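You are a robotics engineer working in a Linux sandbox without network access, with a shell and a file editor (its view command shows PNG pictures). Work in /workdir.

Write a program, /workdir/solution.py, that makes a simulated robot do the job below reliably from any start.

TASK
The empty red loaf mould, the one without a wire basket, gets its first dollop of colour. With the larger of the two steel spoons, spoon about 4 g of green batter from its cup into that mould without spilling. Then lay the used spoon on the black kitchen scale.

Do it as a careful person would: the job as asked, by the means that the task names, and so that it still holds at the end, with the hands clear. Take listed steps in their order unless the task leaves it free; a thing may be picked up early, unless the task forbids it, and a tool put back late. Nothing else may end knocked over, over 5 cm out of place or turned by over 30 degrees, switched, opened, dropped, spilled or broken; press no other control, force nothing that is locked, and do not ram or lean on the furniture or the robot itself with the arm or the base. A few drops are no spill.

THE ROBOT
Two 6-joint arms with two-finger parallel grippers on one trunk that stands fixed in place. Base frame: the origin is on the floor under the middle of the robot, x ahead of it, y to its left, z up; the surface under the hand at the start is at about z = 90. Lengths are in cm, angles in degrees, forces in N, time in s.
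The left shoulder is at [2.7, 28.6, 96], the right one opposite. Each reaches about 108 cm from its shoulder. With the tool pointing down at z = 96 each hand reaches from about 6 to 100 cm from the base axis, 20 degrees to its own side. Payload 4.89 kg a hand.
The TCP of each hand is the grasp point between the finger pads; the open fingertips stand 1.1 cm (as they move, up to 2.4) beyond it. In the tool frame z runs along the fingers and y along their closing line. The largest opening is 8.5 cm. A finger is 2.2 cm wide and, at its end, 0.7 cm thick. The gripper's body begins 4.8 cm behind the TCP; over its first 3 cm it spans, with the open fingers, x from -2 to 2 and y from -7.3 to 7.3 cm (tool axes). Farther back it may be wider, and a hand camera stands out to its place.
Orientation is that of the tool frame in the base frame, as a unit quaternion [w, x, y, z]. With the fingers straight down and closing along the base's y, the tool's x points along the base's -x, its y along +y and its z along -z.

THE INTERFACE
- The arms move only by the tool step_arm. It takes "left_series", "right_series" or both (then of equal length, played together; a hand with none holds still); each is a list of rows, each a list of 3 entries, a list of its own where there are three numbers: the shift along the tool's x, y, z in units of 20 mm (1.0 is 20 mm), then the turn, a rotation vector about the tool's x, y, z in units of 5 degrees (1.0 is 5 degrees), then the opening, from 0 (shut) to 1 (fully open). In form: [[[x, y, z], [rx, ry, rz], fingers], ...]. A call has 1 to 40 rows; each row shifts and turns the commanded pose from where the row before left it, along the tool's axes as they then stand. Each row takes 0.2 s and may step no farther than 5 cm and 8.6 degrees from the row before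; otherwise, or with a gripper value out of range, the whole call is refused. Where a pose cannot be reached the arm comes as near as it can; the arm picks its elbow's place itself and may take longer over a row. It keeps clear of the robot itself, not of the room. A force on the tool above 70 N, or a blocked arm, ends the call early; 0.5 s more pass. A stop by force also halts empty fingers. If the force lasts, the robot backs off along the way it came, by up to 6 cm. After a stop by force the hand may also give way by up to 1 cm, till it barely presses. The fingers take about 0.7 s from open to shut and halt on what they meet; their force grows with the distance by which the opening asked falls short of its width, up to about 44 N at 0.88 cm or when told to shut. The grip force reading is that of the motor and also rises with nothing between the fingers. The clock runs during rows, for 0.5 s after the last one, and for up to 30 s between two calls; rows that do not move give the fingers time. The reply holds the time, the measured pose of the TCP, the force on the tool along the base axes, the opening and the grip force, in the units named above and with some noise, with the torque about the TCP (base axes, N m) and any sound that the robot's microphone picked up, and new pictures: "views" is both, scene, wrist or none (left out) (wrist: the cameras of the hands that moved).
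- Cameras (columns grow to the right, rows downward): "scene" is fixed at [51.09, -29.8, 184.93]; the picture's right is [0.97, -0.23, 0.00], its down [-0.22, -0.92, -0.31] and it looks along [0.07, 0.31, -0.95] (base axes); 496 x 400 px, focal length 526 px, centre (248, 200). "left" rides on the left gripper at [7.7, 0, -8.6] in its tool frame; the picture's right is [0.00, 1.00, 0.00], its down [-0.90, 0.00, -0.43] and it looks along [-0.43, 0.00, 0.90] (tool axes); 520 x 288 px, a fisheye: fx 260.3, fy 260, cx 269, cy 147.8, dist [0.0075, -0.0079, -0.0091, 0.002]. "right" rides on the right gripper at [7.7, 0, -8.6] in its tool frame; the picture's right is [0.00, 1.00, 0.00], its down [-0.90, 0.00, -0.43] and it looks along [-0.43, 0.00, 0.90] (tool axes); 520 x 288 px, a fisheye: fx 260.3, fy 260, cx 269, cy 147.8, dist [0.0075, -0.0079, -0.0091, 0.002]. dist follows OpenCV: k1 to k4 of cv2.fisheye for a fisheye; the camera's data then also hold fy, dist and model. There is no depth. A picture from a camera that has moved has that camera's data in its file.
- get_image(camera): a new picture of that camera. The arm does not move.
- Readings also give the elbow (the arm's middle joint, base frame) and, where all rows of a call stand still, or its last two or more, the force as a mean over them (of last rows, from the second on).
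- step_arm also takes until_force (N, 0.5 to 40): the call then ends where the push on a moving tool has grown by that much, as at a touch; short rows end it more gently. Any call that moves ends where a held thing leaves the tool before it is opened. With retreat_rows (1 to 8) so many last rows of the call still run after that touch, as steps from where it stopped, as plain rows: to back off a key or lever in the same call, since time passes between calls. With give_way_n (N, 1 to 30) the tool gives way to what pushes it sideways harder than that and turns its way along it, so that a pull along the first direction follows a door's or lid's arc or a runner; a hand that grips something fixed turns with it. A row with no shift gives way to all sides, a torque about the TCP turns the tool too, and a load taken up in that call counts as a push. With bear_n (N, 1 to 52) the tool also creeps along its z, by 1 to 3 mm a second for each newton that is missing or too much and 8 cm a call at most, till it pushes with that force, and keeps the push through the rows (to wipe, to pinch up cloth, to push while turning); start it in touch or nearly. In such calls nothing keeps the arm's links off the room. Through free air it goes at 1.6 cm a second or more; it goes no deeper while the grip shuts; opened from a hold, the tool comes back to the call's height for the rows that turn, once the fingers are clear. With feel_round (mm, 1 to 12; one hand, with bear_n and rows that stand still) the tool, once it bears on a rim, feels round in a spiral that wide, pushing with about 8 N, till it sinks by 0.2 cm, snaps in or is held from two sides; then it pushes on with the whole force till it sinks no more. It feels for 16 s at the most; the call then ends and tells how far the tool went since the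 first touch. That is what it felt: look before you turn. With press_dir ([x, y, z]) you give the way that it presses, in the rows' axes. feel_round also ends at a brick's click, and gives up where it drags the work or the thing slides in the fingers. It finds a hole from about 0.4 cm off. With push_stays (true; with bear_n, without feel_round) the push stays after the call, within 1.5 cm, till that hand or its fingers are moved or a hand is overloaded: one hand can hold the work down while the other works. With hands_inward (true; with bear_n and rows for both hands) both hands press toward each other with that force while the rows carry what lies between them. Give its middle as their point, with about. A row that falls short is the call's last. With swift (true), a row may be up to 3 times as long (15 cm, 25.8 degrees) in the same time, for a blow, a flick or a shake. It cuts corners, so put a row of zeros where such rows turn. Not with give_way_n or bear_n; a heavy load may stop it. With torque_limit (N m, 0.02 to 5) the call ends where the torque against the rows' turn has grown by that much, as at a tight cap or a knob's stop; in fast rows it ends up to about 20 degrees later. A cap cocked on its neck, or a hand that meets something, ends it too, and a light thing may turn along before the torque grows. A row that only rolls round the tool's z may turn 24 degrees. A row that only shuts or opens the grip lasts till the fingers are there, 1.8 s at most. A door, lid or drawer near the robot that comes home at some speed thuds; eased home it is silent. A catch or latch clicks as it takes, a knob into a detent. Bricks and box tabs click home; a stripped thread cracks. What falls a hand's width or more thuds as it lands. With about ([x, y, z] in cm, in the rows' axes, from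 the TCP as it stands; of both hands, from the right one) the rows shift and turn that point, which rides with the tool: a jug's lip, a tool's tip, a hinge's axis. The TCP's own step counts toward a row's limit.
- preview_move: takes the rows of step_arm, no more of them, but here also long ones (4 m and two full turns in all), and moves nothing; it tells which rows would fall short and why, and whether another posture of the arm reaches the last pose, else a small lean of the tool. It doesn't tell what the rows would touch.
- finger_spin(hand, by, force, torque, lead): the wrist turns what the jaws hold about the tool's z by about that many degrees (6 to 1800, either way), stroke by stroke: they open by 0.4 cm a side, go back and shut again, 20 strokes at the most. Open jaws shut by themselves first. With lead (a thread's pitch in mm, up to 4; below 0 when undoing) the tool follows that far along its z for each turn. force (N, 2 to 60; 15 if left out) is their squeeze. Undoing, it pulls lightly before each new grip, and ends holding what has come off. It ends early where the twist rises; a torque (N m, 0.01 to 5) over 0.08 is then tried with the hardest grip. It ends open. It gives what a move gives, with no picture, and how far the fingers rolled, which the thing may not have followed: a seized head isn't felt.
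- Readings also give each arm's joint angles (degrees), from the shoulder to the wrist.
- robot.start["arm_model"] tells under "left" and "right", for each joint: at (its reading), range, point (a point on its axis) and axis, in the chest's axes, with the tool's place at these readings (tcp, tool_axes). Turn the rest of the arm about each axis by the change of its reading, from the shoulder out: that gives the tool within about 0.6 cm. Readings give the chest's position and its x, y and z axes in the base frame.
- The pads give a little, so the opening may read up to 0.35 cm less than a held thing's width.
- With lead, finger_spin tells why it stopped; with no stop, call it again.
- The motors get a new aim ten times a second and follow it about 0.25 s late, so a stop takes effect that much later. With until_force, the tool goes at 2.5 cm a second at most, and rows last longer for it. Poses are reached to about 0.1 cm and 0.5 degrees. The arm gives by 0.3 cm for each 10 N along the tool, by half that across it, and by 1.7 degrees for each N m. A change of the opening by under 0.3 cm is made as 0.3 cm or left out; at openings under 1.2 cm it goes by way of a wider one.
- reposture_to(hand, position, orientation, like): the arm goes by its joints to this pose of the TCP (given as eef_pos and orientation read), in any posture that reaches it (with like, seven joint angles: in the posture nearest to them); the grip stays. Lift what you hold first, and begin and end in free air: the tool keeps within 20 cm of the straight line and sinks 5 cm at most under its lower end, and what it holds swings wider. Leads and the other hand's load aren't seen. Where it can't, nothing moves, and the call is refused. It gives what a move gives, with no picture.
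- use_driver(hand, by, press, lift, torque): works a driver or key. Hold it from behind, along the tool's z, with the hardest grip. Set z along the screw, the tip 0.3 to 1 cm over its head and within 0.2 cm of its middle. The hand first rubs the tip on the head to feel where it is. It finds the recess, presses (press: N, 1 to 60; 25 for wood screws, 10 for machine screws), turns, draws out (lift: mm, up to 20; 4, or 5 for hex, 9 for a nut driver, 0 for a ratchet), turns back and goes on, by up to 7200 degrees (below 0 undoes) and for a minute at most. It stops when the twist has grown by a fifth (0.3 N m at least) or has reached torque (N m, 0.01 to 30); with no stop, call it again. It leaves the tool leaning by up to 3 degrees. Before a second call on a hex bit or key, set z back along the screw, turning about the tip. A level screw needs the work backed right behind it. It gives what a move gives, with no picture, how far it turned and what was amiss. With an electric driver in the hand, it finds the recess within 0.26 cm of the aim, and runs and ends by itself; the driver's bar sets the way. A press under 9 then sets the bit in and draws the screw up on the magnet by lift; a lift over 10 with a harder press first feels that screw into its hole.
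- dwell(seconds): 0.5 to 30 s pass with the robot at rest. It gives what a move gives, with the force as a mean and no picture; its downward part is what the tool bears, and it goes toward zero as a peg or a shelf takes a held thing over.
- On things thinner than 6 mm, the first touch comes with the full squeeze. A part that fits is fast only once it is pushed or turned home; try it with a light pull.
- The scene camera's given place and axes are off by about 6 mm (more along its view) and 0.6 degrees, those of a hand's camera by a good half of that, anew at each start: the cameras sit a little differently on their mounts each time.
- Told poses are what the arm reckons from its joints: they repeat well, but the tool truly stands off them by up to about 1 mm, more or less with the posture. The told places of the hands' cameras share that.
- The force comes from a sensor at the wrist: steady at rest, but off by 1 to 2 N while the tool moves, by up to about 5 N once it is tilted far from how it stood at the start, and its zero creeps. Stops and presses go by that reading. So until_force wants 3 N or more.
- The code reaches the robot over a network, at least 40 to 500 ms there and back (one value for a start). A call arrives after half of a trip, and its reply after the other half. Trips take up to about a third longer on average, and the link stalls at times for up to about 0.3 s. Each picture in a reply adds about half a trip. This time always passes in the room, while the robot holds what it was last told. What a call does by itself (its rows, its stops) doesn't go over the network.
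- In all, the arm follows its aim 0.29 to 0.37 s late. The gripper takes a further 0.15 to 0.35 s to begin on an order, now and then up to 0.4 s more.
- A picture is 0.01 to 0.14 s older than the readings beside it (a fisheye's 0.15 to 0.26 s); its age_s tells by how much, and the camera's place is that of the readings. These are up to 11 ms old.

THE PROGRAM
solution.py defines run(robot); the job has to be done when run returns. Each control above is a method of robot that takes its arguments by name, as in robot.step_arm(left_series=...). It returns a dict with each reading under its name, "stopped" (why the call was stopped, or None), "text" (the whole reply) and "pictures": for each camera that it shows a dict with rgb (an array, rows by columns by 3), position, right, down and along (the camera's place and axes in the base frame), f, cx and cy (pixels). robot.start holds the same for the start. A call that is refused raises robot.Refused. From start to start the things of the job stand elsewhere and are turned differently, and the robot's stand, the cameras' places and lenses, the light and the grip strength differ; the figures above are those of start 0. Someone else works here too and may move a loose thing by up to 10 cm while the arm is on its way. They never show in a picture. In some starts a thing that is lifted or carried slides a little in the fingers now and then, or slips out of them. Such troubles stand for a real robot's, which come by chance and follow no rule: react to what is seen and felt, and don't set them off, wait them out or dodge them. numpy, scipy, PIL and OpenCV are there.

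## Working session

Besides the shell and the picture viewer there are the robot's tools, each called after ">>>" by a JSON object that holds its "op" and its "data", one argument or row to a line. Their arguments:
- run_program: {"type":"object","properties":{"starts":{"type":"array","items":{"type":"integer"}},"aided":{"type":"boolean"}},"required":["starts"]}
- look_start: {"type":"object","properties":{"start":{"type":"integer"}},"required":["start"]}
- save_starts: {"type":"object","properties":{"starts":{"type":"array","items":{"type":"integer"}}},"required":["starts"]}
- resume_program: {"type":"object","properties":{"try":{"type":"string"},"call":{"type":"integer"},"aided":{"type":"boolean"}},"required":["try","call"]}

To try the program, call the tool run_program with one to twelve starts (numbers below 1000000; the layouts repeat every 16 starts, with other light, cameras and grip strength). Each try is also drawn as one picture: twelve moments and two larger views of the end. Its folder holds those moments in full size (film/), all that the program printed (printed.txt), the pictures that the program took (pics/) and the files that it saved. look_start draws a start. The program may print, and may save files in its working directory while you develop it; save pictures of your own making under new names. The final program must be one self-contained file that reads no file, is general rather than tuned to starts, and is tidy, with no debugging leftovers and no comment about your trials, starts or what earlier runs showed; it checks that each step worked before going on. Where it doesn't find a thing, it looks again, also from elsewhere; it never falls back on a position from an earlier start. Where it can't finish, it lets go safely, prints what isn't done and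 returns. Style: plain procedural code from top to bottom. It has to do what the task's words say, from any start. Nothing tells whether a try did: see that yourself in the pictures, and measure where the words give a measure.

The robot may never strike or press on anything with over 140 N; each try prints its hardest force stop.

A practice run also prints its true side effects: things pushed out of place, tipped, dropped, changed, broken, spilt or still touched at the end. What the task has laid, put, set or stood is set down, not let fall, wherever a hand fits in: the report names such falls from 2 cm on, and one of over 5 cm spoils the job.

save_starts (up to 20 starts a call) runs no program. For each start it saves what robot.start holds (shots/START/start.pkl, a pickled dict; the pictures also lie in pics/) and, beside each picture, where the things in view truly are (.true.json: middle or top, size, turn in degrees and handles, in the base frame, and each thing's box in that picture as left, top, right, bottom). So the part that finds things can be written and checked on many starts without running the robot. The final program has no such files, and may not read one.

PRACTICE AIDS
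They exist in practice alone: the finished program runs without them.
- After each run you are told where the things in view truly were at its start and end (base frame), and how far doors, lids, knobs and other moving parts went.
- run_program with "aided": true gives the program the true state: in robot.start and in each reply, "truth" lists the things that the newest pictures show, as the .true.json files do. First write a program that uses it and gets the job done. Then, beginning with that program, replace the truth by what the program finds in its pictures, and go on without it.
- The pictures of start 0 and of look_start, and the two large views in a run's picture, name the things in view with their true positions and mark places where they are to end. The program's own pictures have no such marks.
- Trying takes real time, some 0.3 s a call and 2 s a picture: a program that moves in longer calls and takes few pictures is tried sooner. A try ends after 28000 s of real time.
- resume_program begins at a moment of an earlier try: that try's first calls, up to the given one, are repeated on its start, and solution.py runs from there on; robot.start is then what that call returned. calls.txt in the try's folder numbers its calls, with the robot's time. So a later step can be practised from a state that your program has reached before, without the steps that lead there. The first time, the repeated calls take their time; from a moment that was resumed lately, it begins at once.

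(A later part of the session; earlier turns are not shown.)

```bash
cd /workdir; cat dev/p2_move.py; cat dev/z6.py; cat dev/dbg.py
```

```text
# ---------------------------------------------------------------- the arm

def grasp(along, lean, flipped=False):
    """The tool's pose in the spoon's axes, with the fingertips round the handle and just off the counter."""
    tips = (along, 0, 0.2 + 1.1 * np.sin(np.radians(abs(lean))))
    return frame(tips, 180 * flipped, -lean, 180) @ frame((0, 0, -2.4))


SLANTED = grasp(NECK, 40)
FROM_ABOVE = [grasp(along, lean, flipped) for lean in (0, 20, -20) for along in (1.4, -2.6) for flipped in (False, True)]
AT_HANDLE_END = [grasp(-7, lean * side, side < 0) for lean in (30, 20, 0, -20) for side in (1, -1)]


def raised(pose, height):
    return frame((0, 0, height)) @ pose


def tool_pose(reading, side="left"):
    pose = frame(reading[side + "_eef_pos"])
    pose[:3, :3] = Rotation.from_quat(np.roll(reading[side + "_orientation"], -1)).as_matrix()
    return pose


def arm_model(start):
    """The left arm's six moving joints, in the base frame."""
    model, moving = start["arm_model"]["left"], [0, 1, 3, 4, 5, 6]
    chest = frame(start["chest position"])
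    chest[:3, :3] = np.transpose(start["chest axes"])
    tool = frame(model["tcp"])
    tool[:3, :3] = np.transpose(model["tool_axes"])
    axes = np.array(model["axis"])[moving] @ chest[:3, :3].T
    return dict(moving=moving, at=np.array(model["at"])[moving], range=np.array(model["range"])[moving], tool=chest @ tool,
                points=carried(chest, np.array(model["point"])[moving]), axes=axes / np.linalg.norm(axes, axis=1)[:, None])


def forward(arm, joints):
    """The tool's pose at these joint angles, and a point and the axis of each joint."""
    turns = Rotation.from_rotvec(arm["axes"] * (joints - arm["at"])[:, None], degrees=True).as_matrix()
    pose, points, axes = np.eye(4), [], []
    for point, axis, turn in zip(arm["points"], arm["axes"], turns):
        points.append(pose[:3, :3] @ point + pose[:3, 3])
        axes.append(pose[:3, :3] @ axis)
        pose[:3, 3] += pose[:3, :3] @ (point - turn @ point)
        pose[:3, :3] = pose[:3, :3] @ turn
    return pose @ arm["tool"], np.array(points), np.array(axes)


def joints_for(arm, target):
    """Joint angles that reach a pose well inside their ranges and with the elbow bent, or None."""
    joints = arm["at"].copy()
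    for _ in range(30):
        tool, points, axes = forward(arm, joints)
        miss = np.r_[target[:3, 3] - tool[:3, 3], 20 * Rotation.from_matrix(target[:3, :3] @ tool[:3, :3].T).as_rotvec()]
        if np.abs(miss).max() < 0.05:
            joints[5] = (joints[5] + 180) % 360 - 180
            inside = (arm["range"][:, 0] + 5 < joints) & (joints < arm["range"][:, 1] - 5)
            return joints if inside.all() and joints[2] > 14 and 12 < joints[4] < 168 else None
        jacobian = np.vstack([np.cross(axes, tool[:3, 3] - points).T, 20 * axes.T])
        change = np.degrees(np.linalg.solve(jacobian.T @ jacobian + 0.2 * np.eye(6), jacobian.T @ miss))
        joints += change * min(1, 25 / np.abs(change[:5]).max())
    return None


def distances_beside(rig, points):
    """For the cup and for the mould, how far each point lies outside its rim as seen from above; negative inside."""
    poses = [standing(rig["places"].get(thing["name"], NOT_YET_SEEN)) for thing in (CUP, MOULD)]
    cup, mould = (carried(np.linalg.inv(pose), points)[..., :2] for pose in poses)
    beyond = np.abs(mould) - (15.2, 5.0)
    return np.array([np.linalg.norm(cup, axis=-1) - 4.3, np.linalg.norm(np.maximum(beyond, 0), axis=-1) + np.minimum(beyond.max(-1), 0)])


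def clearance(rig, target):
    """The least gap of the wrist to the counter, and of hand and wrist to cup and mould; far below zero if out of reach."""
    joints = joints_for(rig["arm"], target)
    if joints is None:
        return -100.0
    inward = np.sign(HAND_BALLS[:, :3]) * [0, 1.2 * (rig["hold"] is not None), 0]
    wrist = np.linspace(*forward(rig["arm"], joints)[1][3:5], 3)
    centres = np.vstack([carried(target, HAND_BALLS[:, :3] - inward), wrist])
    radii, heights = np.r_[HAND_BALLS[:, 3], [7.5] * 3], centres[:, 2] - COUNTER
    gaps = np.hypot(distances_beside(rig, centres), np.maximum(heights - CUP["top"], 0)) - radii
    return min(gaps.min(), (heights - radii)[-3:].min())


def rows_through(pose, targets, fingers, stride):
    rows = []
    for target in targets:
        shift = target[:3, 3] - pose[:3, 3]
        turn = Rotation.from_matrix(pose[:3, :3].T @ target[:3, :3]).as_rotvec(degrees=True)
        count = int(max(np.linalg.norm(shift) / stride, np.linalg.norm(turn) / 7.5)) + 1
        for i in range(count):
            axes = pose[:3, :3] @ Rotation.from_rotvec(turn * i / count, degrees=True).as_matrix()
            rows.append([(shift @ axes / count / 2).tolist(), (turn / count / 5).tolist(), fingers])
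        pose = target
    return rows


def move(rig, targets, stride=4.0, rest=0, look=False, until_force=None):
    """Moves the left tool through poses and rests for some rows. Tells whether it ended at a touch."""
    rows = rows_through(tool_pose(rig["now"]), targets, rig["fingers"], stride)
    rows += [[[0, 0, 0], [0, 0, 0], rig["fingers"]]] * (rest + 2 * look)
    for first in range(0, len(rows), 40):
        options = {"until_force": until_force} if until_force else {}
        if look and first + 40 >= len(rows):
            options["views"] = "wrist"
        opening = rig["now"]["left_opening"]
        rig["now"] = rig["robot"].step_arm(left_series=rows[first:first + 40], **options)
        stopped = rig["now"]["stopped"]
        if rig["hold"] is not None:
            if stopped:
                rig["now"] = rig["robot"].dwell(seconds=0.5)
            if rig["now"]["left_opening"] < 0.15:
                rig["places"][SPOON["name"]] = (tool_pose(rig["now"]) @ rig["hold"])[:3, 3] * [1, 1, 0]
                rig.update(hold=None, fallen=True)
                raise Setback("the spoon has slipped out of the fingers")
            if rig["now"]["left_opening"] < ON_EDGES <= opening:
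                rig["fallen"] = True
                raise Setback("the spoon has turned on its side in the fingers")
        if stopped and until_force:
            return True
        if stopped:
            raise Setback(f"a move was stopped ({stopped})")
    return False


def travel(rig, target, look=False):
    """Goes to a pose, rising over cup and mould, and the long way round where the wrist's stop lies between."""
    arm, here = rig["arm"], tool_pose(rig["now"])
    start, end = np.array(rig["now"]["left_joint angles"])[arm["moving"]], joints_for(arm, target)
    if end is None:
        raise OutOfReach("a pose is out of reach")
    count = int(max(np.abs(end - start).max() / 6, np.linalg.norm(target[:3, 3] - here[:3, 3]) / 3)) + 1
    shares = np.linspace(0, 1, count + 1)[:, None]
    path = frame(here[:3, 3] + shares * (target[:3, 3] - here[:3, 3]))
    if abs(end[5] - start[5]) > 70:
        path[:, :3, :3] = [forward(arm, joints)[0][:3, :3] for joints in start + shares * (end - start)]
        path[0], path[-1] = here, target
    else:
        turn = Rotation.from_matrix(target[:3, :3] @ here[:3, :3].T).as_rotvec()
        path[:, :3, :3] = Rotation.from_rotvec(shares * turn).as_matrix() @ here[:3, :3]
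    low = np.array([[0, 0, 2.4]])
    if rig["hold"] is not None:
        low = np.vstack([low, carried(rig["hold"], patch(18.9, 2, 0))])
    points = carried(path, low)
    berth = 25 if target[2, 3] > COUNTER + CUP["top"] else 15
    needed = COUNTER + np.clip(berth - distances_beside(rig, points).min(0), 2.5, 13.5)
    lifts = np.maximum(needed - points[..., 2], 0).max(-1)
    lifts = np.max(lifts - 1.5 * np.abs(shares - shares.T) * count, axis=1)
    path = [raised(pose, lift) for pose, lift in zip(path, lifts)]
    move(rig, path[int(lifts[0] < 0.3):] + [target] * int(lifts[-1] > 0), look=look)
    if np.linalg.norm(tool_pose(rig["now"])[:3, 3] - target[:3, 3]) > 1.5:
        raise OutOfReach("the hand fell short of its aim")


def set_fingers(rig, opening):
    rig["fingers"] = opening
    move(rig, [], rest=4)
    return rig["now"]["left_opening"]


# ---------------------------------------------------------------- finding the things

def measure_camera_shift(start):
    """How far the hand camera sits off its given place, in the tool's axes, from where it shows the open finger pads."""
    view, tool = make_view(start["pictures"]["left"]), tool_pose(start)
    shift, score = climb(lambda shifts: edge_score(view, OPEN_PADS, tool @ frame(-shifts)), (0, 0, 0), [0.35] * 3, count=600)
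    return shift if score > 0.5 else np.zeros(3)


def hand_view(rig, hide_spoon=True):
    """The hand camera's newest picture, with the fingers and a held spoon masked."""
    if "left" not in (rig["now"].get("pictures") or {}):
        move(rig, [], look=True)
    picture, tool = dict(rig["now"]["pictures"]["left"]), tool_pose(rig["now"])
    picture["position"] = picture["position"] + tool[:3, :3] @ rig["camera_shift"]
    picture["axes"] = np.column_stack([picture["right"], picture["down"], picture["along"]])
    inward = np.array([0, (3.0 - rig["now"]["left_opening"]) / 2, 0])
    shapes = [carried(tool, (part - inward) * [1, side, 1]) for part in FINGER_HULLS for side in (-1, 1)]
    if hide_spoon and rig["hold"] is not None:
        shapes += [carried(tool @ rig["hold"], np.vstack([SPOON_BOWL[0], [NECK, 0, 1.6]]))]
    hidden = np.zeros(picture["rgb"].shape[:2], np.uint8)
    for shape in shapes:
        cv2.fillConvexPoly(hidden, cv2.convexHull(np.column_stack(project(picture, shape)).astype(np.int32)), 1)
    return make_view(picture, cv2.dilate(hidden, np.ones((9, 9))) > 0)


def scene_view(rig):
    return make_view(rig["robot"].get_image(camera="scene")["pictures"]["scene"])


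def working_yaw(rig, spot):
    """A heading for the hand over a spot: away from the shoulder, and well short of the wrist's stop."""
    x, y = spot[:2] - rig["arm"]["points"][0, :2]
    return np.degrees(np.arctan2(y, x)) - 25


def viewpoint(rig, thing, spot):
    """The tool pose, with a held spoon level, from which the camera sees a spot clear of fingers and spoon."""
    tool = frame(yaw=working_yaw(rig, spot)) @ (SLANTED if rig["hold"] is None else np.linalg.inv(rig["hold"]))
    sight = (-0.23, 0, 0.97) if rig["hold"] is None else (-0.22, 0.33 if spot[0] < WORK_AREA[0][0] else -0.33, 0.92)
    tool[:3, 3] = [*spot[:2], COUNTER + thing["top"]] - tool[:3, :3] @ (CAMERA_AT + 36 * np.array(sight))
    return tool


def spots_to_search(rig, thing):
    """Where the thing was last seen, then where the scene camera shows its like, then all along the counter.
    Each spot comes with whether a good match points to it."""
    if thing["name"] in rig["places"]:
        yield rig["places"][thing["name"]], True
    for sweep in SWEEPS:
        for place, score in find(scene_view(rig), thing, *WORK_AREA):
            if score > 0.5 * thing["least"] and np.linalg.norm(place[:2] - rig["arm"]["points"][0, :2]) < 106:
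                yield place, score > thing["least"]
        for spot in sweep:
            yield np.array(spot, float), False


def locate(rig, thing, usable=lambda place: True):
    """Finds a thing in the middle of the hand camera's picture and notes its place. A faint match counts only
    where another view has shown the thing well."""
    for spot, expected in spots_to_search(rig, thing):
        for _ in range(3):
            try:
                travel(rig, viewpoint(rig, thing, spot), look=True)
            except OutOfReach:
                break
            place, score = next((match for match in find(hand_view(rig), thing, spot, (16, 16)) if usable(match[0])), (spot, 0))
            faint, off = score < thing["least"], np.linalg.norm(place[:2] - spot[:2])
            if score < 0.6 * thing["least"]:
                break
            if off < 4:
                if faint and not (expected and off < 2):
                    break
                rig["places"][thing["name"]] = place
                return place
            spot, expected = place, not faint
    raise Unfinished(f"the {thing['name']} was not found")


def still_there(rig, thing, least):
    """Checks from close by that a thing is where it was seen, and notes its place more exactly."""
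    view, seen = hand_view(rig), rig["places"][thing["name"]]
    edges, spread = np.concatenate(thing["edges"], axis=1), np.array([0.3, 0.3, 1.2 * (len(thing["yaws"]) > 1)])

    def score(places):
        return edge_score(view, edges, standing(places)) - 0.02 * np.linalg.norm((places - seen) * [1, 1, 0.3], axis=1) ** 2

    place, match = climb(score, seen, spread)
    if match > least:
        rig["places"][thing["name"]] = place
    return match > least


def measure_hold(rig):
    """Notes how the spoon now sits in the fingers: it may have slid, dipped or rolled about its sloping neck."""
    view, tool = hand_view(rig, hide_spoon=False), tool_pose(rig["now"])
    neck, likely = frame((NECK - 1, 0, 1.5), pitch=-10), np.array([0.4, 0.08, 0.25, 0.3, 5.0, 12.0])

    def holds(slips):
        return np.linalg.inv(SLANTED) @ neck @ frame(slips[..., :3], *slips[..., 3:].T) @ np.linalg.inv(neck)

    def score(slips):
        return outline_score(view, [SPOON_BOWL], tool @ holds(slips)) - 0.015 * np.log1p((slips / likely) ** 2).sum(-1)

    guesses = [rig["slip"]] + [[0, 0, 0, 0, dip, roll] for dip, roll in ((0, -15), (0, 15), (10, 0))]
    slip, match = max((climb(score, guess, likely * 0.7, count=600) for guess in guesses), key=lambda fit: fit[1])
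    if match > 0.3 and (np.abs(slip - rig["slip"]) > SMALLEST_SLIPS).any():
        rig["slip"], rig["hold"] = slip, holds(slip)
    return match > 0.3


def measure_load(rig):
    """The grams of batter on the level spoon, from the size of the blob. Its edge shows against its own dark
    reflection in the bowl, or where it fills the bowl, by the end of its colour. Glints on it are passed over."""
    view, bowl = hand_view(rig, hide_spoon=False), tool_pose(rig["now"]) @ rig["hold"] @ frame(BOWL + [1, 0, 0])
    per_cm = np.ptp(project(view, carried(bowl, np.array([[0, -0.5, 0], [0, 0.5, 0]])))[0])
    middles = np.column_stack(project(view, carried(bowl, patch(2.7, 1.2, 0, (28, 13)))))
    light, green = cv2.GaussianBlur(np.log(view["rgb"] @ [1, 0.25, 1] + 20), (0, 0), 0.7), view["kinds"]["green"]
    colour, disc = cv2.GaussianBlur(view["rgb"] @ [-0.5, 1, -0.5], (0, 0), 0.7), cv2.getStructuringElement(cv2.MORPH_ELLIPSE, (13, 13))
    body = cv2.morphologyEx(colour, cv2.MORPH_CLOSE, disc)
    colour, body = np.array([colour, body]) / max(np.percentile(sample(body, *middles.T), 90), 45)
    glints = (cv2.morphologyEx(cv2.GaussianBlur(light, (0, 0), 1.0), cv2.MORPH_TOPHAT, disc) > 0.35) & (body > 0.6)
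    matt = 1 - cv2.dilate(np.float32(glints), np.ones((5, 5)))
    angles = np.linspace(0, 2 * np.pi, 72, endpoint=False)
    bulges = np.array([np.cos(2 * angles), np.sin(3 * angles), np.cos(4 * angles)])

    def score(ovals):
        u, v, radius = np.maximum(ovals[:, :3], 0.35).T[..., None]
        radii = radius * per_cm * (1 + np.clip(ovals[:, 3:], (-0.09, -0.06, -0.03), 0.05) @ bulges)

        def ring(image, beyond):
            return sample(image, u + (radii + beyond) * np.cos(angles), v + (radii + beyond) * np.sin(angles))

        darkens = np.tanh((ring(light, -1.2) - ring(light, 1.2)) / 0.2) * ring(green, -3) * ring(green, 1.5)
        pales = ramp(ring(colour, -1) - ring(colour, 3), 0.25, 0.55)
        edge = np.maximum(darkens, 0.6 * pales) * ring(matt, 0)
        return ((edge + 0.15 * ramp(ring(body, -6), 0.45, 0.7)) * radius ** 0.3).mean(-1)

    sizes = [np.array([[*middle, radius, 0, 0, 0] for middle in middles]) for radius in np.arange(0.4, 1.8, 0.07)]
    fits = [climb(score, ovals[score(ovals).argmax()], [0.7, 1.5, 0.03, 0.04, 0.02, 0.02], count=100) for ovals in sizes]
    oval, match = max(fits, key=lambda fit: fit[1])
    return float(2.68 * max(oval[2], 0.35) ** 2.5) if match > 0.55 else 0.0


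# ---- from the hover over the cup: other exits, then short turns in free air
np.set_printoptions(precision=2, suppress=True, linewidth=200)
def run(robot):
    rig = dict(robot=robot, now=robot.start, fingers=0.0, hold=np.linalg.inv(SLANTED), places={}, slip=np.zeros(6), camera_shift=np.zeros(3))
    P = tool_pose(robot.start) @ rig["hold"]; yaw = np.degrees(np.arctan2(P[1, 0], P[0, 0]))
    def truth(name="cup of green batter"):
        return next((t for t in rig["now"]["truth"] if t["name"] == name), None)
    move(rig, [], look=True)
    def go(keys, **k):
        keys = np.array(keys); steps = [np.linspace(a[1:], b[1:], int(b[0]) + 1)[1:] for a, b in zip(keys, keys[1:])]
        move(rig, [tool_for(rig, station, *v) for v in np.vstack(steps)], **k)
    D = (3, 0.9, 6.45, 56, 0)
    LEVEL = (6, *OVER_CUP[1:])
    V = dict(V1=[(3, 0.7, 7.7, 52, 0), (3, 0.05, 8.8, 45, 0), (1, -0.3, 12.4, 45, 0), (7, *OVER_CUP[1:])],
             V2=[(3, 0.7, 7.7, 52, 0), (3, 0.3, 8.4, 45, 0), (4, 0.3, 8.7, 36, 0), (2, -0.3, 12.0, 36, 0), (5, *OVER_CUP[1:])],
             V3=[(1, 0.7, 7.7, 52, 0), (1, 0.05, 8.8, 45, 0), (1, -0.3, 12.4, 45, 0), (7, *OVER_CUP[1:])],
             V4=[(2, 0.0, 13.0, 56, 0), (8, *OVER_CUP[1:])],
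             V5=[(3, 0.7, 7.7, 52, 0), (3, 0.3, 8.4, 45, 0), (7, 0.3, 9.0, 30, 0), (2, -0.3, 12.0, 30, 0), (5, *OVER_CUP[1:])])
    for name in V:
        station = standing([*truth()["centre"][:2], yaw])
        move(rig, [tool_for(rig, station, *OVER_CUP[1:])])
        go([OVER_CUP, TILTED], rest=1); go([TILTED, IN_CUP], rest=2)
        go([IN_CUP, D, D, *V[name]], look=True)
        c = truth(); print(name, carried(np.linalg.inv(station), np.array([c["centre"]]))[0] - [0, 0, 5], "load %.1f" % measure_load(rig), "open", rig["now"]["left_opening"])
    go([OVER_CUP, TILTED], rest=15)
    go([TILTED, (4, 0, 17, 45, 0)], rest=3)
    out = []
    for i in range(90):
        target = tool_for(rig, station, 0, 17, 31 if i % 2 == 0 else 45, 0)
        last = tool_for(rig, station, 0, 17, 45 if i % 2 == 0 else 31, 0)
        t0 = rig["now"]["t"]
        rig["now"] = robot.step_arm(left_series=rows_through(last, [target], 0.0, 4.0))
        M = np.linalg.inv(station) @ tool_pose(rig["now"]) @ rig["hold"]
        out.append([rig["now"]["t"], rig["now"]["t"] - t0, *carried(M, np.array([[9.4, 0, 1.6]]))[0], -np.degrees(np.arcsin(M[2, 0])), *rig["now"]["left_joint angles"]])
    np.save("air.npy", out)


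# ---- debug
import pickle, time as _time
np.set_printoptions(precision=2, suppress=True, linewidth=200)
_N = {'large spoon': 'spoon', 'cup of green batter': 'cup of green batter', 'empty mould': 'empty loaf mould', 'kitchen scale': 'kitchen scale'}
_n = [0]
def _truth(rig, name):
    return next((t for t in rig["now"].get("truth") or [] if t["name"] == _N.get(name, name)), None)
def _dump(rig, tag, **kw):
    _n[0] += 1
    pickle.dump(dict({k: v for k, v in rig.items() if k != "robot"}, **kw), open(f"d{_n[0]:02d}_{tag}.pkl", "wb"))
def _err(rig, thing, place):
    t = _truth(rig, thing["name"])
    if not t: return ""
    per = 360 if thing["name"] == "large spoon" else 1 if thing is CUP else 90
    return "err %s %.1f tilt %s" % (place[:2] - t["centre"][:2], (place[2] - t["yaw"] + per / 2) % per - per / 2, t.get("tilt"))
_find, _still, _move, _climb, _setup = find, still_there, move, climb, set_up
_rig, _last = {}, [0]
def climb(*a, **k):
    r = _climb(*a, **k); _last[0] = r; return r
def find(view, thing, *a, **k):
    r = _find(view, thing, *a, **k); rig = _rig.get("r")
    hand = "dist" in view
    _log("find", "hand" if hand else "scene", thing["name"], r[0][0], "%.2f" % r[0][1], "next %.2f" % r[1][1], _err(rig, thing, r[0][0]) if hand else "")
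    if hand: _dump(rig, "find_" + thing["name"].split()[-1], spot=a[0])
    return r
def still_there(rig, thing, least):
    _dump(rig, "near_" + thing["name"].split()[-1])
    r = _still(rig, thing, least)
    _log("near", thing["name"], _last[0][0], "%.2f" % _last[0][1], _err(rig, thing, _last[0][0]))
    return r
def move(rig, targets, **k):
    _rig["r"] = rig
    try:
        return _move(rig, targets, **k)
    finally:
        n = rig["now"]
        if n["stopped"] or k.get("until_force") or not len(targets):
            _log("  t", n["t"], np.array(n["left_eef_pos"]), "open", n["left_opening"], n["left_gripper_force"], "F", n["left_contact_force"], str(n["stopped"])[:60])
def set_up(robot):
    r = _setup(robot); _log("shift", r["camera_shift"]); return r

def _log(*a):
    open("log.txt", "a").write(" ".join(map(str, a)) + "\n")
_mh, _ml = measure_hold, measure_load
def measure_hold(rig):
    _dump(rig, "hold")
    r = _mh(rig); t = _truth(rig, "spoon"); P = tool_pose(rig["now"]) @ rig["hold"]
    _log("hold t", rig["now"]["t"], r, rig["slip"], "%.2f" % _fits[-1], "open", rig["now"]["left_opening"], *(("centre err", carried(P, np.array([[0, 0, .9]]))[0] - t["centre"], "tilt", t["tilt"], "est %.0f" % np.degrees(np.arccos(P[2, 2]))) if t else ()))
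    return r
def measure_load(rig):
    _dump(rig, "load")
    r = _ml(rig); _log("load %.2f" % r, "%.2f" % _fits[-1]); print("load %.2f" % r, end="; "); return r
_fits = []
def climb(*a, **k):
    r = _climb(*a, **k); _last[0] = r; _hist.append(r[1]); _fits.append(max(_hist[-4:])); return r
_hist = []
_dm, _sd = dollop_in_mould, set_down
def dollop_in_mould(rig):
    r = _dm(rig); _dump(rig, "dollop"); _log("dollop", r, rig["now"]["t"]); return r
def set_down(rig, target):
    _log("set_down", target[:3, 3], "lean %.0f" % np.degrees(np.arccos(-target[2, 2]))); return _sd(rig, target)
_ps = 0
```

```bash
cd /workdir; cat dev/p1_see.py; ls dev runs | head -150
```

```text
"""Spoons about 4 g of green batter into the empty loaf mould, then lays the spoon on the kitchen scale.

The left hand does the work. Lengths are in cm and angles in degrees. A pose is a 4 x 4 matrix; a place is
(x, y, yaw) on the counter. `rig` holds the robot, its newest reading and what is known about the things.
"""
from itertools import islice, product

import cv2
import numpy as np
from scipy import fft
from scipy.spatial.transform import Rotation

WANTED_GRAMS = 4.0
FIRST_LEEWAY = 0.35  # in grams
COUNTER = 90.0
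WORK_AREA = np.array([75.0, 15.0]), (30, 60)  # its middle and half its size
SWEEPS = [[(70, 45), (70, 15), (72, -18)], [(68, 65), (88, 55), (88, 25), (88, -8)]]
NOT_YET_SEEN = (-1000, 0, 0)
RIGHT_HAND_REST = np.array([36.0, -58.0, 120.0])
LIFT = 13.0  # a height that clears cup and mould
AJAR = 0.35  # the opening for going round the spoon's handle
ON_EDGES = 0.42  # the fingers stand farther apart than this on the handle's edges, and nearer on its faces
NECK = 2.1  # where the spoon is gripped, from its middle: near its centre of weight, and too narrow to creep
SMALLEST_SLIPS = np.array([0.8, 0.4, 0.8, 2, 8.5, 11.5])  # x, y, z, yaw, dip and roll that the camera can tell from none
BOWL = np.array([6.45, 0.0, 1.6])  # the middle of the bowl's rim, in the spoon's axes

# The hand in the tool's axes: its camera, balls (x, y, z, radius) that enclose it, and the hulls of a finger.
CAMERA_AT = np.array([7.7, 0.0, -8.6])
FINGER_BALLS = np.array([[0, 1.9, 1.3, 1.3], [0, 3.3, -2.2, 1.9], [0, 4.8, -5.0, 1.4], [0, 5.6, -7.1, 1.4]])
HAND_BALLS = np.vstack([FINGER_BALLS, FINGER_BALLS * [1, -1, 1, 1],
                        [0, 0, -10, 4.3], [7.7, 0, -9.5, 3.5], [0, 0, -17, 4.5], [0, 0, -24, 6]])
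FINGER_HULLS = [np.array([[x, y, z] for x in (-1.1, 1.1) for y, z in ((1.5, 2.3), (2.3, 2.3), (2.8, 1), (2.9, -3), (1.5, -3))]),
                np.array([[x, y, z] for x in (-2.0, 1.6) for y, z in ((1.4, -2), (4.3, -1.9), (6.5, -7), (0, -7), (0, -4.8))])]


class Setback(Exception):
    """A step went wrong in a way that another look and another go can mend."""


class OutOfReach(Setback):
    """The arm cannot take up a pose."""


class Unfinished(Exception):
    """The job cannot be finished."""


# ---------------------------------------------------------------- geometry

def frame(position=(0, 0, 0), yaw=0.0, pitch=0.0, roll=0.0):
    """A pose, or a stack of them; positive pitch dips the x axis."""
    angles = np.stack(np.broadcast_arrays(yaw, pitch, roll), -1)
    pose = np.zeros(np.broadcast_shapes(np.shape(position)[:-1], angles.shape[:-1]) + (4, 4))
    pose[..., :3, :3] = Rotation.from_euler("ZYX", angles, degrees=True).as_matrix()
    pose[..., :3, 3], pose[..., 3, 3] = position, 1
    return pose


def standing(place, floor=COUNTER):
    """The pose of a thing that stands at a place, or a stack of them."""
    place = np.asarray(place, float)
    return frame(place * [1, 1, 0] + [0, 0, floor], place[..., 2])


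def carried(pose, points):
    """Points given in a pose's own axes, in the base frame."""
    return points @ pose[..., :3, :3].swapaxes(-1, -2) + pose[..., None, :3, 3]


def outline(corners, spacing):
    """Evenly spaced points along a polyline, and a second set a little farther along it."""
    corners = np.asarray(corners, float)
    steps = np.diff(corners, axis=0)
    ends = np.r_[0, np.cumsum(np.linalg.norm(steps, axis=1))]
    at = np.arange(spacing / 2, ends[-1], spacing)
    piece = np.searchsorted(ends, at) - 1
    tangents = steps[piece] / np.diff(ends)[piece, None]
    points = corners[piece] + tangents * (at - ends[piece])[:, None]
    return np.stack([points, points + 0.1 * tangents])


def both_sides(corners, spacing):
    half = outline(corners, spacing)
    return np.concatenate([half, half * [1, -1, 1]], axis=1)


def half_oval(length, width, z, x=0.0, taper=0.0):
    angle = np.linspace(0, np.pi, 25)
    return np.column_stack([x + length / 2 * np.cos(angle), width / 2 * np.sin(angle) * (1 - taper * np.cos(angle)), np.full(25, z)])


def box_edges(length, width, z, corner):
    a, b = length / 2, width / 2
    ends = [outline([[x, corner - b, z], [x, b - corner, z]], 0.4) for x in (-a, a)]
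    return [both_sides([[corner - a, b, z], [a - corner, b, z]], 0.6), np.concatenate(ends, axis=1)]


def patch(length, width, z, counts=(13, 5)):
    xs, ys = np.meshgrid(np.linspace(-0.5, 0.5, counts[0]) * length, np.linspace(-0.5, 0.5, counts[1]) * width)
    return np.column_stack([xs.ravel(), ys.ravel(), np.full(xs.size, z)])


# ---------------------------------------------------------------- what the things look like
# Each has its edges, in parts that must all match, and areas that must show a certain kind of surface.

SPOON_BOWL = both_sides(half_oval(5.9, 3.8, 1.6, x=6.47, taper=0.14)[:-2], 0.25)
SPOON_HANDLE = both_sides([[-9.4, 0, 0.3], [-9.3, 0.35, 0.3], [-8.9, 0.56, 0.25], [-6.5, 0.57, 0.2], [-5, 0.52, 0.4],
                           [-3, 0.44, 0.75], [0, 0.3, 1.35], [2, 0.24, 1.7], [3, 0.27, 1.65]], 0.3)
SPOON_INSIDE = both_sides(half_oval(4.8, 2.9, 1.5, x=6.47), 0.3)[0]
SPOON_HALO = both_sides([[-11, 0, 0], [-10.5, 1.8, 0], [2, 1.8, 0], [4.5, 3.4, 0], [9, 3.2, 0], [11.2, 1.2, 0], [11.2, 0, 0]], 0.6)[0]

SPOON = dict(name="large spoon", top=1.2, yaws=range(0, 360, 4), least=0.22, edges=[SPOON_BOWL, SPOON_HANDLE],
             areas=[("steel", patch(17, 0.4, 1.2)), ("glinting", SPOON_INSIDE), ("counter", SPOON_HALO),
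                    ("counter", SPOON_HALO[np.abs(SPOON_HALO[:, 0]) > 9.5])])
CUP = dict(name="cup of green batter", top=10.0, yaws=[0], least=0.3, edges=[both_sides(half_oval(8.64, 8.64, 10.0), 0.3)],
           areas=[("batter", patch(5, 5, 7.5))])
MOULD = dict(name="empty mould", top=9.5, yaws=range(0, 180, 2), least=0.45, edges=box_edges(30.8, 10.4, 9.5, 0.2),
             areas=[("red", patch(28, 8, 9.5))])
SCALE = dict(name="kitchen scale", top=1.8, yaws=range(0, 180, 2), least=0.3, edges=box_edges(22, 17, 1.6, 2.0),
             areas=[("black", patch(19, 14, 1.8))])
CROWDED_SPOON = dict(SPOON, areas=[*SPOON["areas"][:3], ("counter", SPOON_HALO[SPOON_HALO[:, 0] < -9.5])])
OVERTURN = frame((0, 0, 1.85), roll=180)
OVERTURNED_SPOON = dict(CROWDED_SPOON, edges=[carried(OVERTURN, part) for part in SPOON["edges"]])
SPOON_ON_PAN = dict(SPOON, least=0.25, areas=[SPOON["areas"][0], ("black", SPOON_HALO[np.abs(SPOON_HALO[:, 0]) < 7])])

OPEN_PADS = np.concatenate([both_sides([[1.1, 4.97, 1], [1.1, 4.26, 1], [-1.1, 4.26, 1], [-1.1, 4.26, -2.6]], 0.15),
                            both_sides([[1.1, 4.44, 1], [1.1, 4.44, -2.6], [1.1, 4.97, -2.6], [1.1, 4.97, 1]], 0.15)], axis=1)


# ---------------------------------------------------------------- seeing

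def ramp(value, zero, one):
    return np.clip((value - zero) / (one - zero), 0, 1)


def project(view, points):
    x, y, z = np.moveaxis((points - view["position"]) @ view["axes"], -1, 0)
    if "dist" in view:
        radius = np.hypot(x, y) + 1e-9
        angle = np.arctan2(radius, z)
        gain = angle * np.polyval([*view["dist"][::-1], 1], angle ** 2) / radius
    else:
        gain = 1 / np.maximum(z, 1e-3)
    return view["cx"] + view["f"] * gain * x, view["cy"] + view.get("fy", view["f"]) * gain * y


def sample(image, u, v):
    flat = [np.asarray(c, np.float32).reshape(-1, np.shape(c)[-1]) for c in (u, v)]
    return cv2.remap(np.asarray(image, np.float32), *flat, cv2.INTER_LINEAR).reshape(np.shape(u) + image.shape[2:])


def edge_field(rgb, valid, faintest=3):
    """Per pixel the cosine and sine of twice the edge's direction, fading where the contrast is only grain."""
    smooth = cv2.GaussianBlur(np.sqrt(rgb + 4), (0, 0), 0.8)
    gx, gy = cv2.Sobel(smooth, cv2.CV_32F, 1, 0), cv2.Sobel(smooth, cv2.CV_32F, 0, 1)
    xx, yy, xy = (gx * gx).sum(-1), (gy * gy).sum(-1), (gx * gy).sum(-1)
    grain = faintest * np.median((xx + yy)[valid]) if valid.any() else 1.0
    return (np.dstack([yy - xx, -2 * xy]) * (valid / (xx + yy + grain + 1e-3))[..., None]).astype(np.float32)


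def make_view(picture, hidden=None):
    """A picture with its colours balanced on the grey counter, its edges, and maps of the kinds of surface."""
    rgb = picture["rgb"].astype(np.float32)
    v, u = np.indices(rgb.shape[:2])
    valid = (np.minimum(u, u[:, ::-1]) > 1) & (np.minimum(v, v[::-1]) > 1)
    if "dist" in picture:
        valid &= np.hypot(u - picture["cx"], v - picture["cy"]) < 272
    if hidden is not None:
        valid &= ~hidden
    greys = rgb[valid & (rgb.min(-1) > 0.65 * rgb.max(-1)) & (rgb.min(-1) > 45) & (rgb.max(-1) < 240)]
    if len(greys) > 500:
        rgb = rgb * np.float32(128 / np.median(greys, axis=0))
    field = edge_field(rgb, valid)
    r, g, b = np.moveaxis(rgb, -1, 0)
    green = ramp((g - np.maximum(r, b)) / (g + 12), 0.12, 0.27)
    red = ramp((r - g) / (r + 6), 0.15, 0.3) * (b > 0.8 * g - 3)
    grey = ramp(np.ptp(rgb, axis=-1) / (rgb.max(-1) + 20), 0.33, 0.2)
    black = ramp(rgb.max(-1), 96, 64) * (1 - red)
    plain = ramp(cv2.GaussianBlur(np.linalg.norm(field, axis=-1), (0, 0), 1.5), 0.7, 0.45)
    steel = np.maximum(grey, green)
    glinting = steel * ramp(cv2.GaussianBlur(np.linalg.norm(edge_field(rgb, valid, 30), axis=-1), (0, 0), 1.5), 0.08, 0.3)
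    batter = cv2.dilate(green, np.ones((15, 15))) * np.maximum(green, ramp(g, 130, 170))
    kinds = dict(green=green, batter=batter, red=red, black=black, steel=steel, glinting=glinting, counter=plain * grey * ramp(g, 30, 50))
    return dict(picture, axes=np.column_stack([picture["right"], picture["down"], picture["along"]]), rgb=rgb, field=field,
                valid=valid.astype(np.float32), kinds={name: np.float32(kind * valid) for name, kind in kinds.items()})


def edge_match(view, edges, poses):
    """For each pose and each point of `edges`, how well the picture has an edge along it, and whether it is in sight."""
    (u, v), (u2, v2) = (project(view, carried(poses, points)) for points in edges)
    angle = 2 * np.arctan2(v2 - v, u2 - u)
    field = sample(view["field"], u, v)
    return field[..., 0] * np.cos(angle) + field[..., 1] * np.sin(angle), sample(view["valid"], u, v)


def edge_score(view, edges, poses):
    """The mean match of the edges in sight."""
    match, seen = edge_match(view, edges, poses)
    return match.mean(-1) / np.maximum(seen.mean(-1), 0.3)


def outline_score(view, parts, poses):
    """High only where every quarter of every part matches; what is out of sight counts as middling."""
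    quarters = []
    for part in parts:
        match, seen = edge_match(view, part, poses)
        quarters += [piece.mean(-1) for piece in np.array_split(match + 0.3 * (1 - seen), 4, axis=-1)]
    return np.exp(np.log(np.maximum(quarters, 0.04)).mean(0))


def area_share(view, kind, points, poses):
    u, v = project(view, carried(poses, points))
    return sample(view["kinds"][kind], u, v).mean(-1) / np.maximum(sample(view["valid"], u, v).mean(-1), 0.3)


def climb(score, start, spread, count=250):
    """The best-scoring parameters near `start` and their score, by ever narrower random search."""
    random = np.random.default_rng(0)
    best, spread = np.array(start, float), np.array(spread, float)
    for _ in range(7):
        tries = np.vstack([best, best + spread * random.normal(size=(count, len(best)))])
        scores = score(tries)
        order = np.argsort(-scores)
        best, spread = tries[order[0]], 0.35 * spread + 0.5 * tries[order[:count // 15]].std(0)
    return best, scores[order[0]]


def refine(view, thing, guess, floor=COUNTER):
    """The place near `guess` where a thing matches the view best, and how well."""
    def score(places):
        poses = standing(places, floor)
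        shares = [area_share(view, kind, points, poses) for kind, points in thing["areas"]]
        return outline_score(view, thing["edges"], poses) * np.prod(shares, axis=0)

    return climb(score, guess, [0.35, 0.35, 1.5 * (len(thing["yaws"]) > 1)])


def find(view, thing, centre, reach, floor=COUNTER):
    """The three best matches of a thing within `reach` (x, y) of `centre`, as (place, score), best first."""
    cell, size = 0.25, max(np.abs(part[0, :, :2]).max() for part in thing["edges"]) + 3
    xs, ys = (c + np.arange(-r - size, r + size, cell) for c, r in zip(centre, reach))
    grid = np.dstack([*np.meshgrid(xs, ys), np.full((len(ys), len(xs)), floor + thing["top"])])
    u, v = project(view, grid)
    valid = cv2.erode(sample(view["valid"], u, v), np.ones((5, 5))) > 0.99
    shape = [fft.next_fast_len(n) for n in valid.shape]
    edges = fft.fft2(edge_field(sample(view["rgb"], u, v), valid).view(np.complex64)[..., 0], shape)
    kinds = {kind: fft.fft2(np.where(valid, sample(view["kinds"][kind], u, v), 0.5), shape) for kind, _ in thing["areas"]}

    def correlate(spectrum, points, weights):
        stencil = np.zeros(shape, np.complex64)
        np.add.at(stencil, tuple(np.round(points[:, 1::-1].T / cell).astype(int)), weights / len(points))
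        return np.maximum(fft.ifft2(spectrum * np.conj(fft.fft2(stencil))).real[:len(ys), :len(xs)], 0.01)

    best, best_yaw = np.zeros(valid.shape), np.zeros(valid.shape)
    for yaw in thing["yaws"]:
        turn = frame(yaw=yaw)
        parts = [correlate(edges, p, ((q - p) @ [10, 10j, 0]) ** 2) for p, q in (carried(turn, part) for part in thing["edges"])]
        shares = [correlate(kinds[kind], carried(turn, points), 1.0) for kind, points in thing["areas"]]
        score = np.prod(parts, axis=0) ** (1 / len(parts)) * np.prod(shares, axis=0)
        best, best_yaw = np.maximum(best, score), np.where(score > best, yaw, best_yaw)
    best[(np.abs(grid[..., :2] - centre[:2]) > reach).any(-1)] = 0
    found = []
    for _ in range(3):
        peak = np.unravel_index(best.argmax(), best.shape)
        found.append(refine(view, thing, [*grid[peak][:2], best_yaw[peak]], floor))
        best[np.linalg.norm(grid - grid[peak], axis=-1) < 3] = 0
    return sorted(found, key=lambda match: -match[1])
dev:
build.sh
crop.py
dbg.py
e1.py
e2.py
e3.py
e4.py
e5.py
e6.py
e7.py
ed.py
fake.py
geo.py
j_all.py
j_show.py
jumps.pkl
k1.py
l_cmp.py
l_cues.py
l_geo.py
l_new.py
l_show.py
lib.py
loads.pkl
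mk_loads.py
mock.py
mont.py
mosaic.py
p1_see.py
p2_move.py
p3_job.py
see.py
t_cupmove.py
t_dip.py
t_dip2.py
t_f3.py
t_fallen.py
t_fallen2.py
t_far.py
t_fing.py
t_hold.py
t_hold2.py
t_hold3.py
t_level.py
t_load.py
t_load0.py
t_load2.py
t_load3.py
t_near.py
t_near2.py
t_over.py
t_over2.py
t_plan.py
t_plan2.py
t_push.py
t_replay.py
t_rolls.py
t_scene.py
t_slips.py
t_swivel.py
t_tmpl.py
t_tune.py
truths.py
v_dump.py
v_end.py
v_end12.py
v_false.py
v_fit.py
v_level.py
v_loads.py
v_sp.py
x1.py
x2.py
x3.py
x4.py
x5.py
x6.py
x7.py
x8.py
x9.py
y1.py
y2.py
y3.py
y4.py
y5.py
y6.py
z1.py
z2.py
z3.py
z4.py
z5.py
z6.py

runs:
002_start0
003_start13
004_start3
005_start25
006_start25
007_start25
008_start25
011_start0
011_start11
011_start14
011_start2
011_start5
011_start8
012_start16
012_start18
012_start21
012_start24
012_start27
012_start29
013_start24
014_start25
015_start18
015_start24
015_start29
015_start32
015_start33
015_start36
015_start38
015_start39
015_start42
015_start44
015_start47
015_start5
016_start24
016_start29
016_start32
016_start33
016_start39
016_start5
017_start0
017_start13
017_start19
017_start25
017_start3
017_start47
017_start7
017_start9
018_start0
018_start13
018_start19
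018_start25
018_start3
018_start47
018_start7
018_start9
```

```bash
cd /workdir; cat dev/t_dip2.py; echo ------; cat dev/j_all.py; echo ------; cat dev/j_show.py; echo -----; cat dev/ed.py; ls runs | tail -60 | tr '\n' ' '
```

```text
exec(open('/tmp/base.py').read())
exec(open('dev/t_dip.py').read().split("if __name__")[0].split("import sys")[1])
def pts2(g,lean,up):
    P=pts(g,lean); return P[0]+[0,0,up],P[1],P[2]
for g,lean,up in ((2.1,40,0),(2.1,40,.5),(2.1,25,0.5),(2.1,55,.3),(1.4,40,0),(1.4,40,.4),(0.7,40,0),(0.7,40,0.3),(0,40,0),(-1,40,0),(-2,40,0),(-4,40,0)):
    P=pts2(g,lean,up); row=[]
    for h in (5.0,5.6,6.2,6.8,7.4,8,8.6,9.2):
        for p in range(10,75):
            A=np.arange(-1.5,2,.1); c=[gap(P,a,h,p) for a in A]; i=np.argmax(c)
            if c[i]>0.3: row.append('%d@%4.1f'%(p,A[i])); break
        else: row.append('-------')
    print(g,lean,up,' '.join(row))
------
import sys, glob, pickle, os
os.environ['SRC']='/workdir/old/v7/solution.py'
exec(open('/workdir/dev/t_replay.py').read().split("if __name__")[0])
from multiprocessing import Pool
cv2.setNumThreads(1)
def one(d):
    out=[]; tag=d.split('/')[-1].replace('_start','/')
    if not os.path.exists(d+'/pics/000_left.json'): return []
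    rig=dict(camera_shift=measure_camera_shift(reading(pic(d,'000'),8.5)),hold=np.linalg.inv(SLANTED),slip=np.zeros(6))
    for f in sorted(glob.glob(d+'/pics/*_left.png'))[1:]:
        n=f[-12:-9]; p=pic(d,n); r=reading(p,0.6); z=r['left_eef_pos'][2]; lean=np.degrees(np.arccos(-tool_pose(r)[2,2]))
        if z<100 or z>111.5: rig.update(hold=np.linalg.inv(SLANTED),slip=np.zeros(6)); continue
        rig['now']=r
        if lean>25 and measure_hold(rig):
            P=tool_pose(r)@rig['hold']; b=carried(P,BOWL[None])[0]
            V=hand_view(rig); G=patch(11,11,0,(56,56))+[b[0],b[1],0]; S=lambda p: edge_score(V,CUP['edges'][0],standing(p)); pl,sc=climb(S,G[S(G).argmax()],[.15,.15,0],100)
            if sc>.6: out.append(dict(tag=tag,n=int(n),t=p.get('t'),cup=pl[:2],sc=sc,bowl=b,yaw=np.degrees(np.arctan2(P[1,0],P[0,0])),slip=rig['slip'].copy(),g=measure_load(rig),tool=tool_pose(r)))
    return out
ds=[d for d in sorted(glob.glob('/workdir/runs/*_start*')) if int(d.split('/')[-1][:3]) in (41,42,44,45,47,48,52)]
R=Pool(2).map(one,ds,1); pickle.dump(R,open('/workdir/dev/jumps.pkl','wb')); print(len(R))
------
import pickle,numpy as np
np.set_printoptions(precision=2,suppress=True,linewidth=200)
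R=pickle.load(open('/workdir/dev/jumps.pkl','rb')); n=0; small=[]; gaps=[]; A=[]
for T in R:
    k=0
    for a,b in zip(T,T[1:]):
        u=np.array([np.cos(np.radians(a['yaw'])),np.sin(np.radians(a['yaw']))]); M=np.array([u,[-u[1],u[0]]])
        if np.linalg.norm(a['cup']-a['bowl'][:2])<2 and np.linalg.norm(a['bowl']-b['bowl'])<2 and 1<b['n']-a['n']<8:
            gaps.append(b['n']-a['n']); d=M@(b['cup']-a['cup']); n+=1;k+=1
            if np.linalg.norm(d)>.3: print(a['tag'],int(a['tag'][4:])%16,a['n'],b['n'],'dip',k,'jump',d,'aim',M@(a['cup']-a['bowl'][:2]),'yaw %.0f'%a['yaw'],'g %.1f -> %.1f'%(a['g'],b['g']),'slip',a['slip'][[0,4,5]],b['slip'][[0,4,5]],'cup',a['cup'])
            else: small.append(d); A.append([*M@(a['cup']-a['bowl'][:2]),a['yaw'],a['g'],b['g'],a['slip'][5]])
print(n,np.bincount(gaps),np.mean(small,0),np.std(small,0), sum(map(len,R))); print(np.percentile(A,[5,25,50,75,95],axis=0))
-----
def sub(old,new):
    hits=[p for p in ('/workdir/dev/p1_see.py','/workdir/dev/p2_move.py','/workdir/dev/p3_job.py') if old in open(p).read()]
    assert len(hits)==1,('hits',hits,old); s=open(hits[0]).read(); assert s.count(old)==1,(old,s.count(old)); open(hits[0],'w').write(s.replace(old,new))
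044_start132 044_start133 044_start134 044_start135 044_start136 044_start137 044_start138 044_start139 045_start1140 045_start1141 045_start1142 045_start1143 045_start1144 045_start1145 045_start1146 045_start1147 045_start1148 045_start1149 045_start1150 045_start1151 046_start1150 046_start131 046_start137 047_start2000 047_start2001 047_start2002 047_start2003 047_start2004 047_start2005 047_start2006 047_start2007 047_start2008 047_start2009 047_start2010 047_start2011 048_start2012 048_start2013 048_start2014 048_start2015 048_start2016 048_start2017 048_start2018 048_start2019 048_start2028 048_start2029 048_start2030 048_start2031 049_start2029 050_start2029 051_start2029 052_start1150 052_start2016 052_start2030 053_start2001 054_start2029 055_start2005 055_start2007 055_start2010 055_start2019 056_start2001 
```

```bash
cd /workdir; cat dev/t_dip.py; echo; cat dev/t_replay.py; ls /tmp/base.py; cat runs/056_start2001/printed.txt | head -30
```

```text
exec(open('/tmp/base.py').read())
import sys
def pts(g,lean):
    G=grasp(g,lean)
    fin=np.array([[x,y,z] for x in np.linspace(-1.1,1.1,5) for z in np.linspace(2.4,-2,12) for w in [np.interp(-z,[-2.4,-1,3],[1.1,1.6,1.7])] for y in np.linspace(0,w,4)]+
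      [[x,y,z] for x in (-2,0,1.6) for z,w in ((-1.9,3.1),(-3,3.6),(-4,4)) for y in np.linspace(0,w,5)])
    bowl=np.vstack([half_oval(5.9*s,3.8*s,1.6*(1-np.sqrt(1-s*s))*.9+.16*(s==1),x=6.47,taper=.14) for s in (1,.9,.7,.4)])
    h=SPOON_HANDLE[0]-[0,0,.15]
    return carried(G,fin),bowl,h
def gap(P,a,h,p):
    S=frame((a,0,h),0,p,0)@frame(-BOWL); out=[]
    for q in P:
        w=carried(S,q); r=np.hypot(w[:,0],w[:,1]); z=w[:,2]
        d=np.where(z<10+0.125*(4.25-r),3+.125*z-r,np.hypot(np.maximum(np.abs(r-4.3)-.06,0),z-10))
        out.append(d.min())
    return min(out)
if __name__=='__main__':
  for g,lean in ((1.9,40),(1.9,33)):
    P=pts(g,lean); print(g,lean)
    for h in (5.6,6.2,6.8,7.4,8,8.6,9.2,10,11):
        row=[]
        for p in (25,30,35,40,45,50,55,60,65):
            A=np.arange(-1.5,2,.1); c=[gap(P,a,h,p) for a in A]; i=np.argmax(c); row.append('%5.2f@%4.1f'%(c[i],A[i]))
        print('%4.1f'%h,' '.join(row))

"""replay measure_hold / measure_load on the pictures of an unaided try: t_replay.py DIR n n n"""
import sys, json, os
from PIL import Image
src=open(os.environ.get('SRC','/workdir/solution.py')).read(); exec(src)
np.set_printoptions(precision=2, suppress=True, linewidth=200)
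def pic(d,n):
    j=json.load(open(f'{d}/pics/{n}_left.json')); j={k:(np.array(v) if isinstance(v,list) else v) for k,v in j.items()}
    j['rgb']=np.array(Image.open(f'{d}/pics/{n}_left.png').convert('RGB')); return j
def reading(p,opening):
    C=np.column_stack([p['right'],p['down'],p['along']]); a=np.arctan2(.43,.9)
    T=np.column_stack([[0,1,0],[-np.cos(a),0,-np.sin(a)],[-np.sin(a),0,np.cos(a)]])
    R=Rotation.from_matrix(C@T.T); pos=p['position']-R.as_matrix()@CAMERA_AT
    return {'left_eef_pos':pos,'left_orientation':np.roll(R.as_quat(),1),'left_opening':opening,'pictures':{'left':p}}
if __name__=='__main__':
    d=sys.argv[1]; rig=dict(camera_shift=measure_camera_shift(reading(pic(d,'000'),8.5)),hold=np.linalg.inv(SLANTED),slip=np.zeros(6))
    print(rig['camera_shift'])
    for n in sys.argv[2:]:
        if n=='new': rig.update(hold=np.linalg.inv(SLANTED),slip=np.zeros(6)); continue
        rig['now']=reading(pic(d,n),0.6); ok=measure_hold(rig); print(n,ok,rig['slip'],'load %.2f'%measure_load(rig),rig['now']['left_eef_pos'])
/tmp/base.py
V1 [0. 0. 0.] load 2.4 open 0.65
V2 [0. 0. 0.] load 2.4 open 0.65
V3 [0. 0. 0.] load 3.7 open 0.65
V4 [0. 0. 0.] load 3.2 open 0.65
V5 [0. 0. 0.] load 2.1 open 0.65
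```

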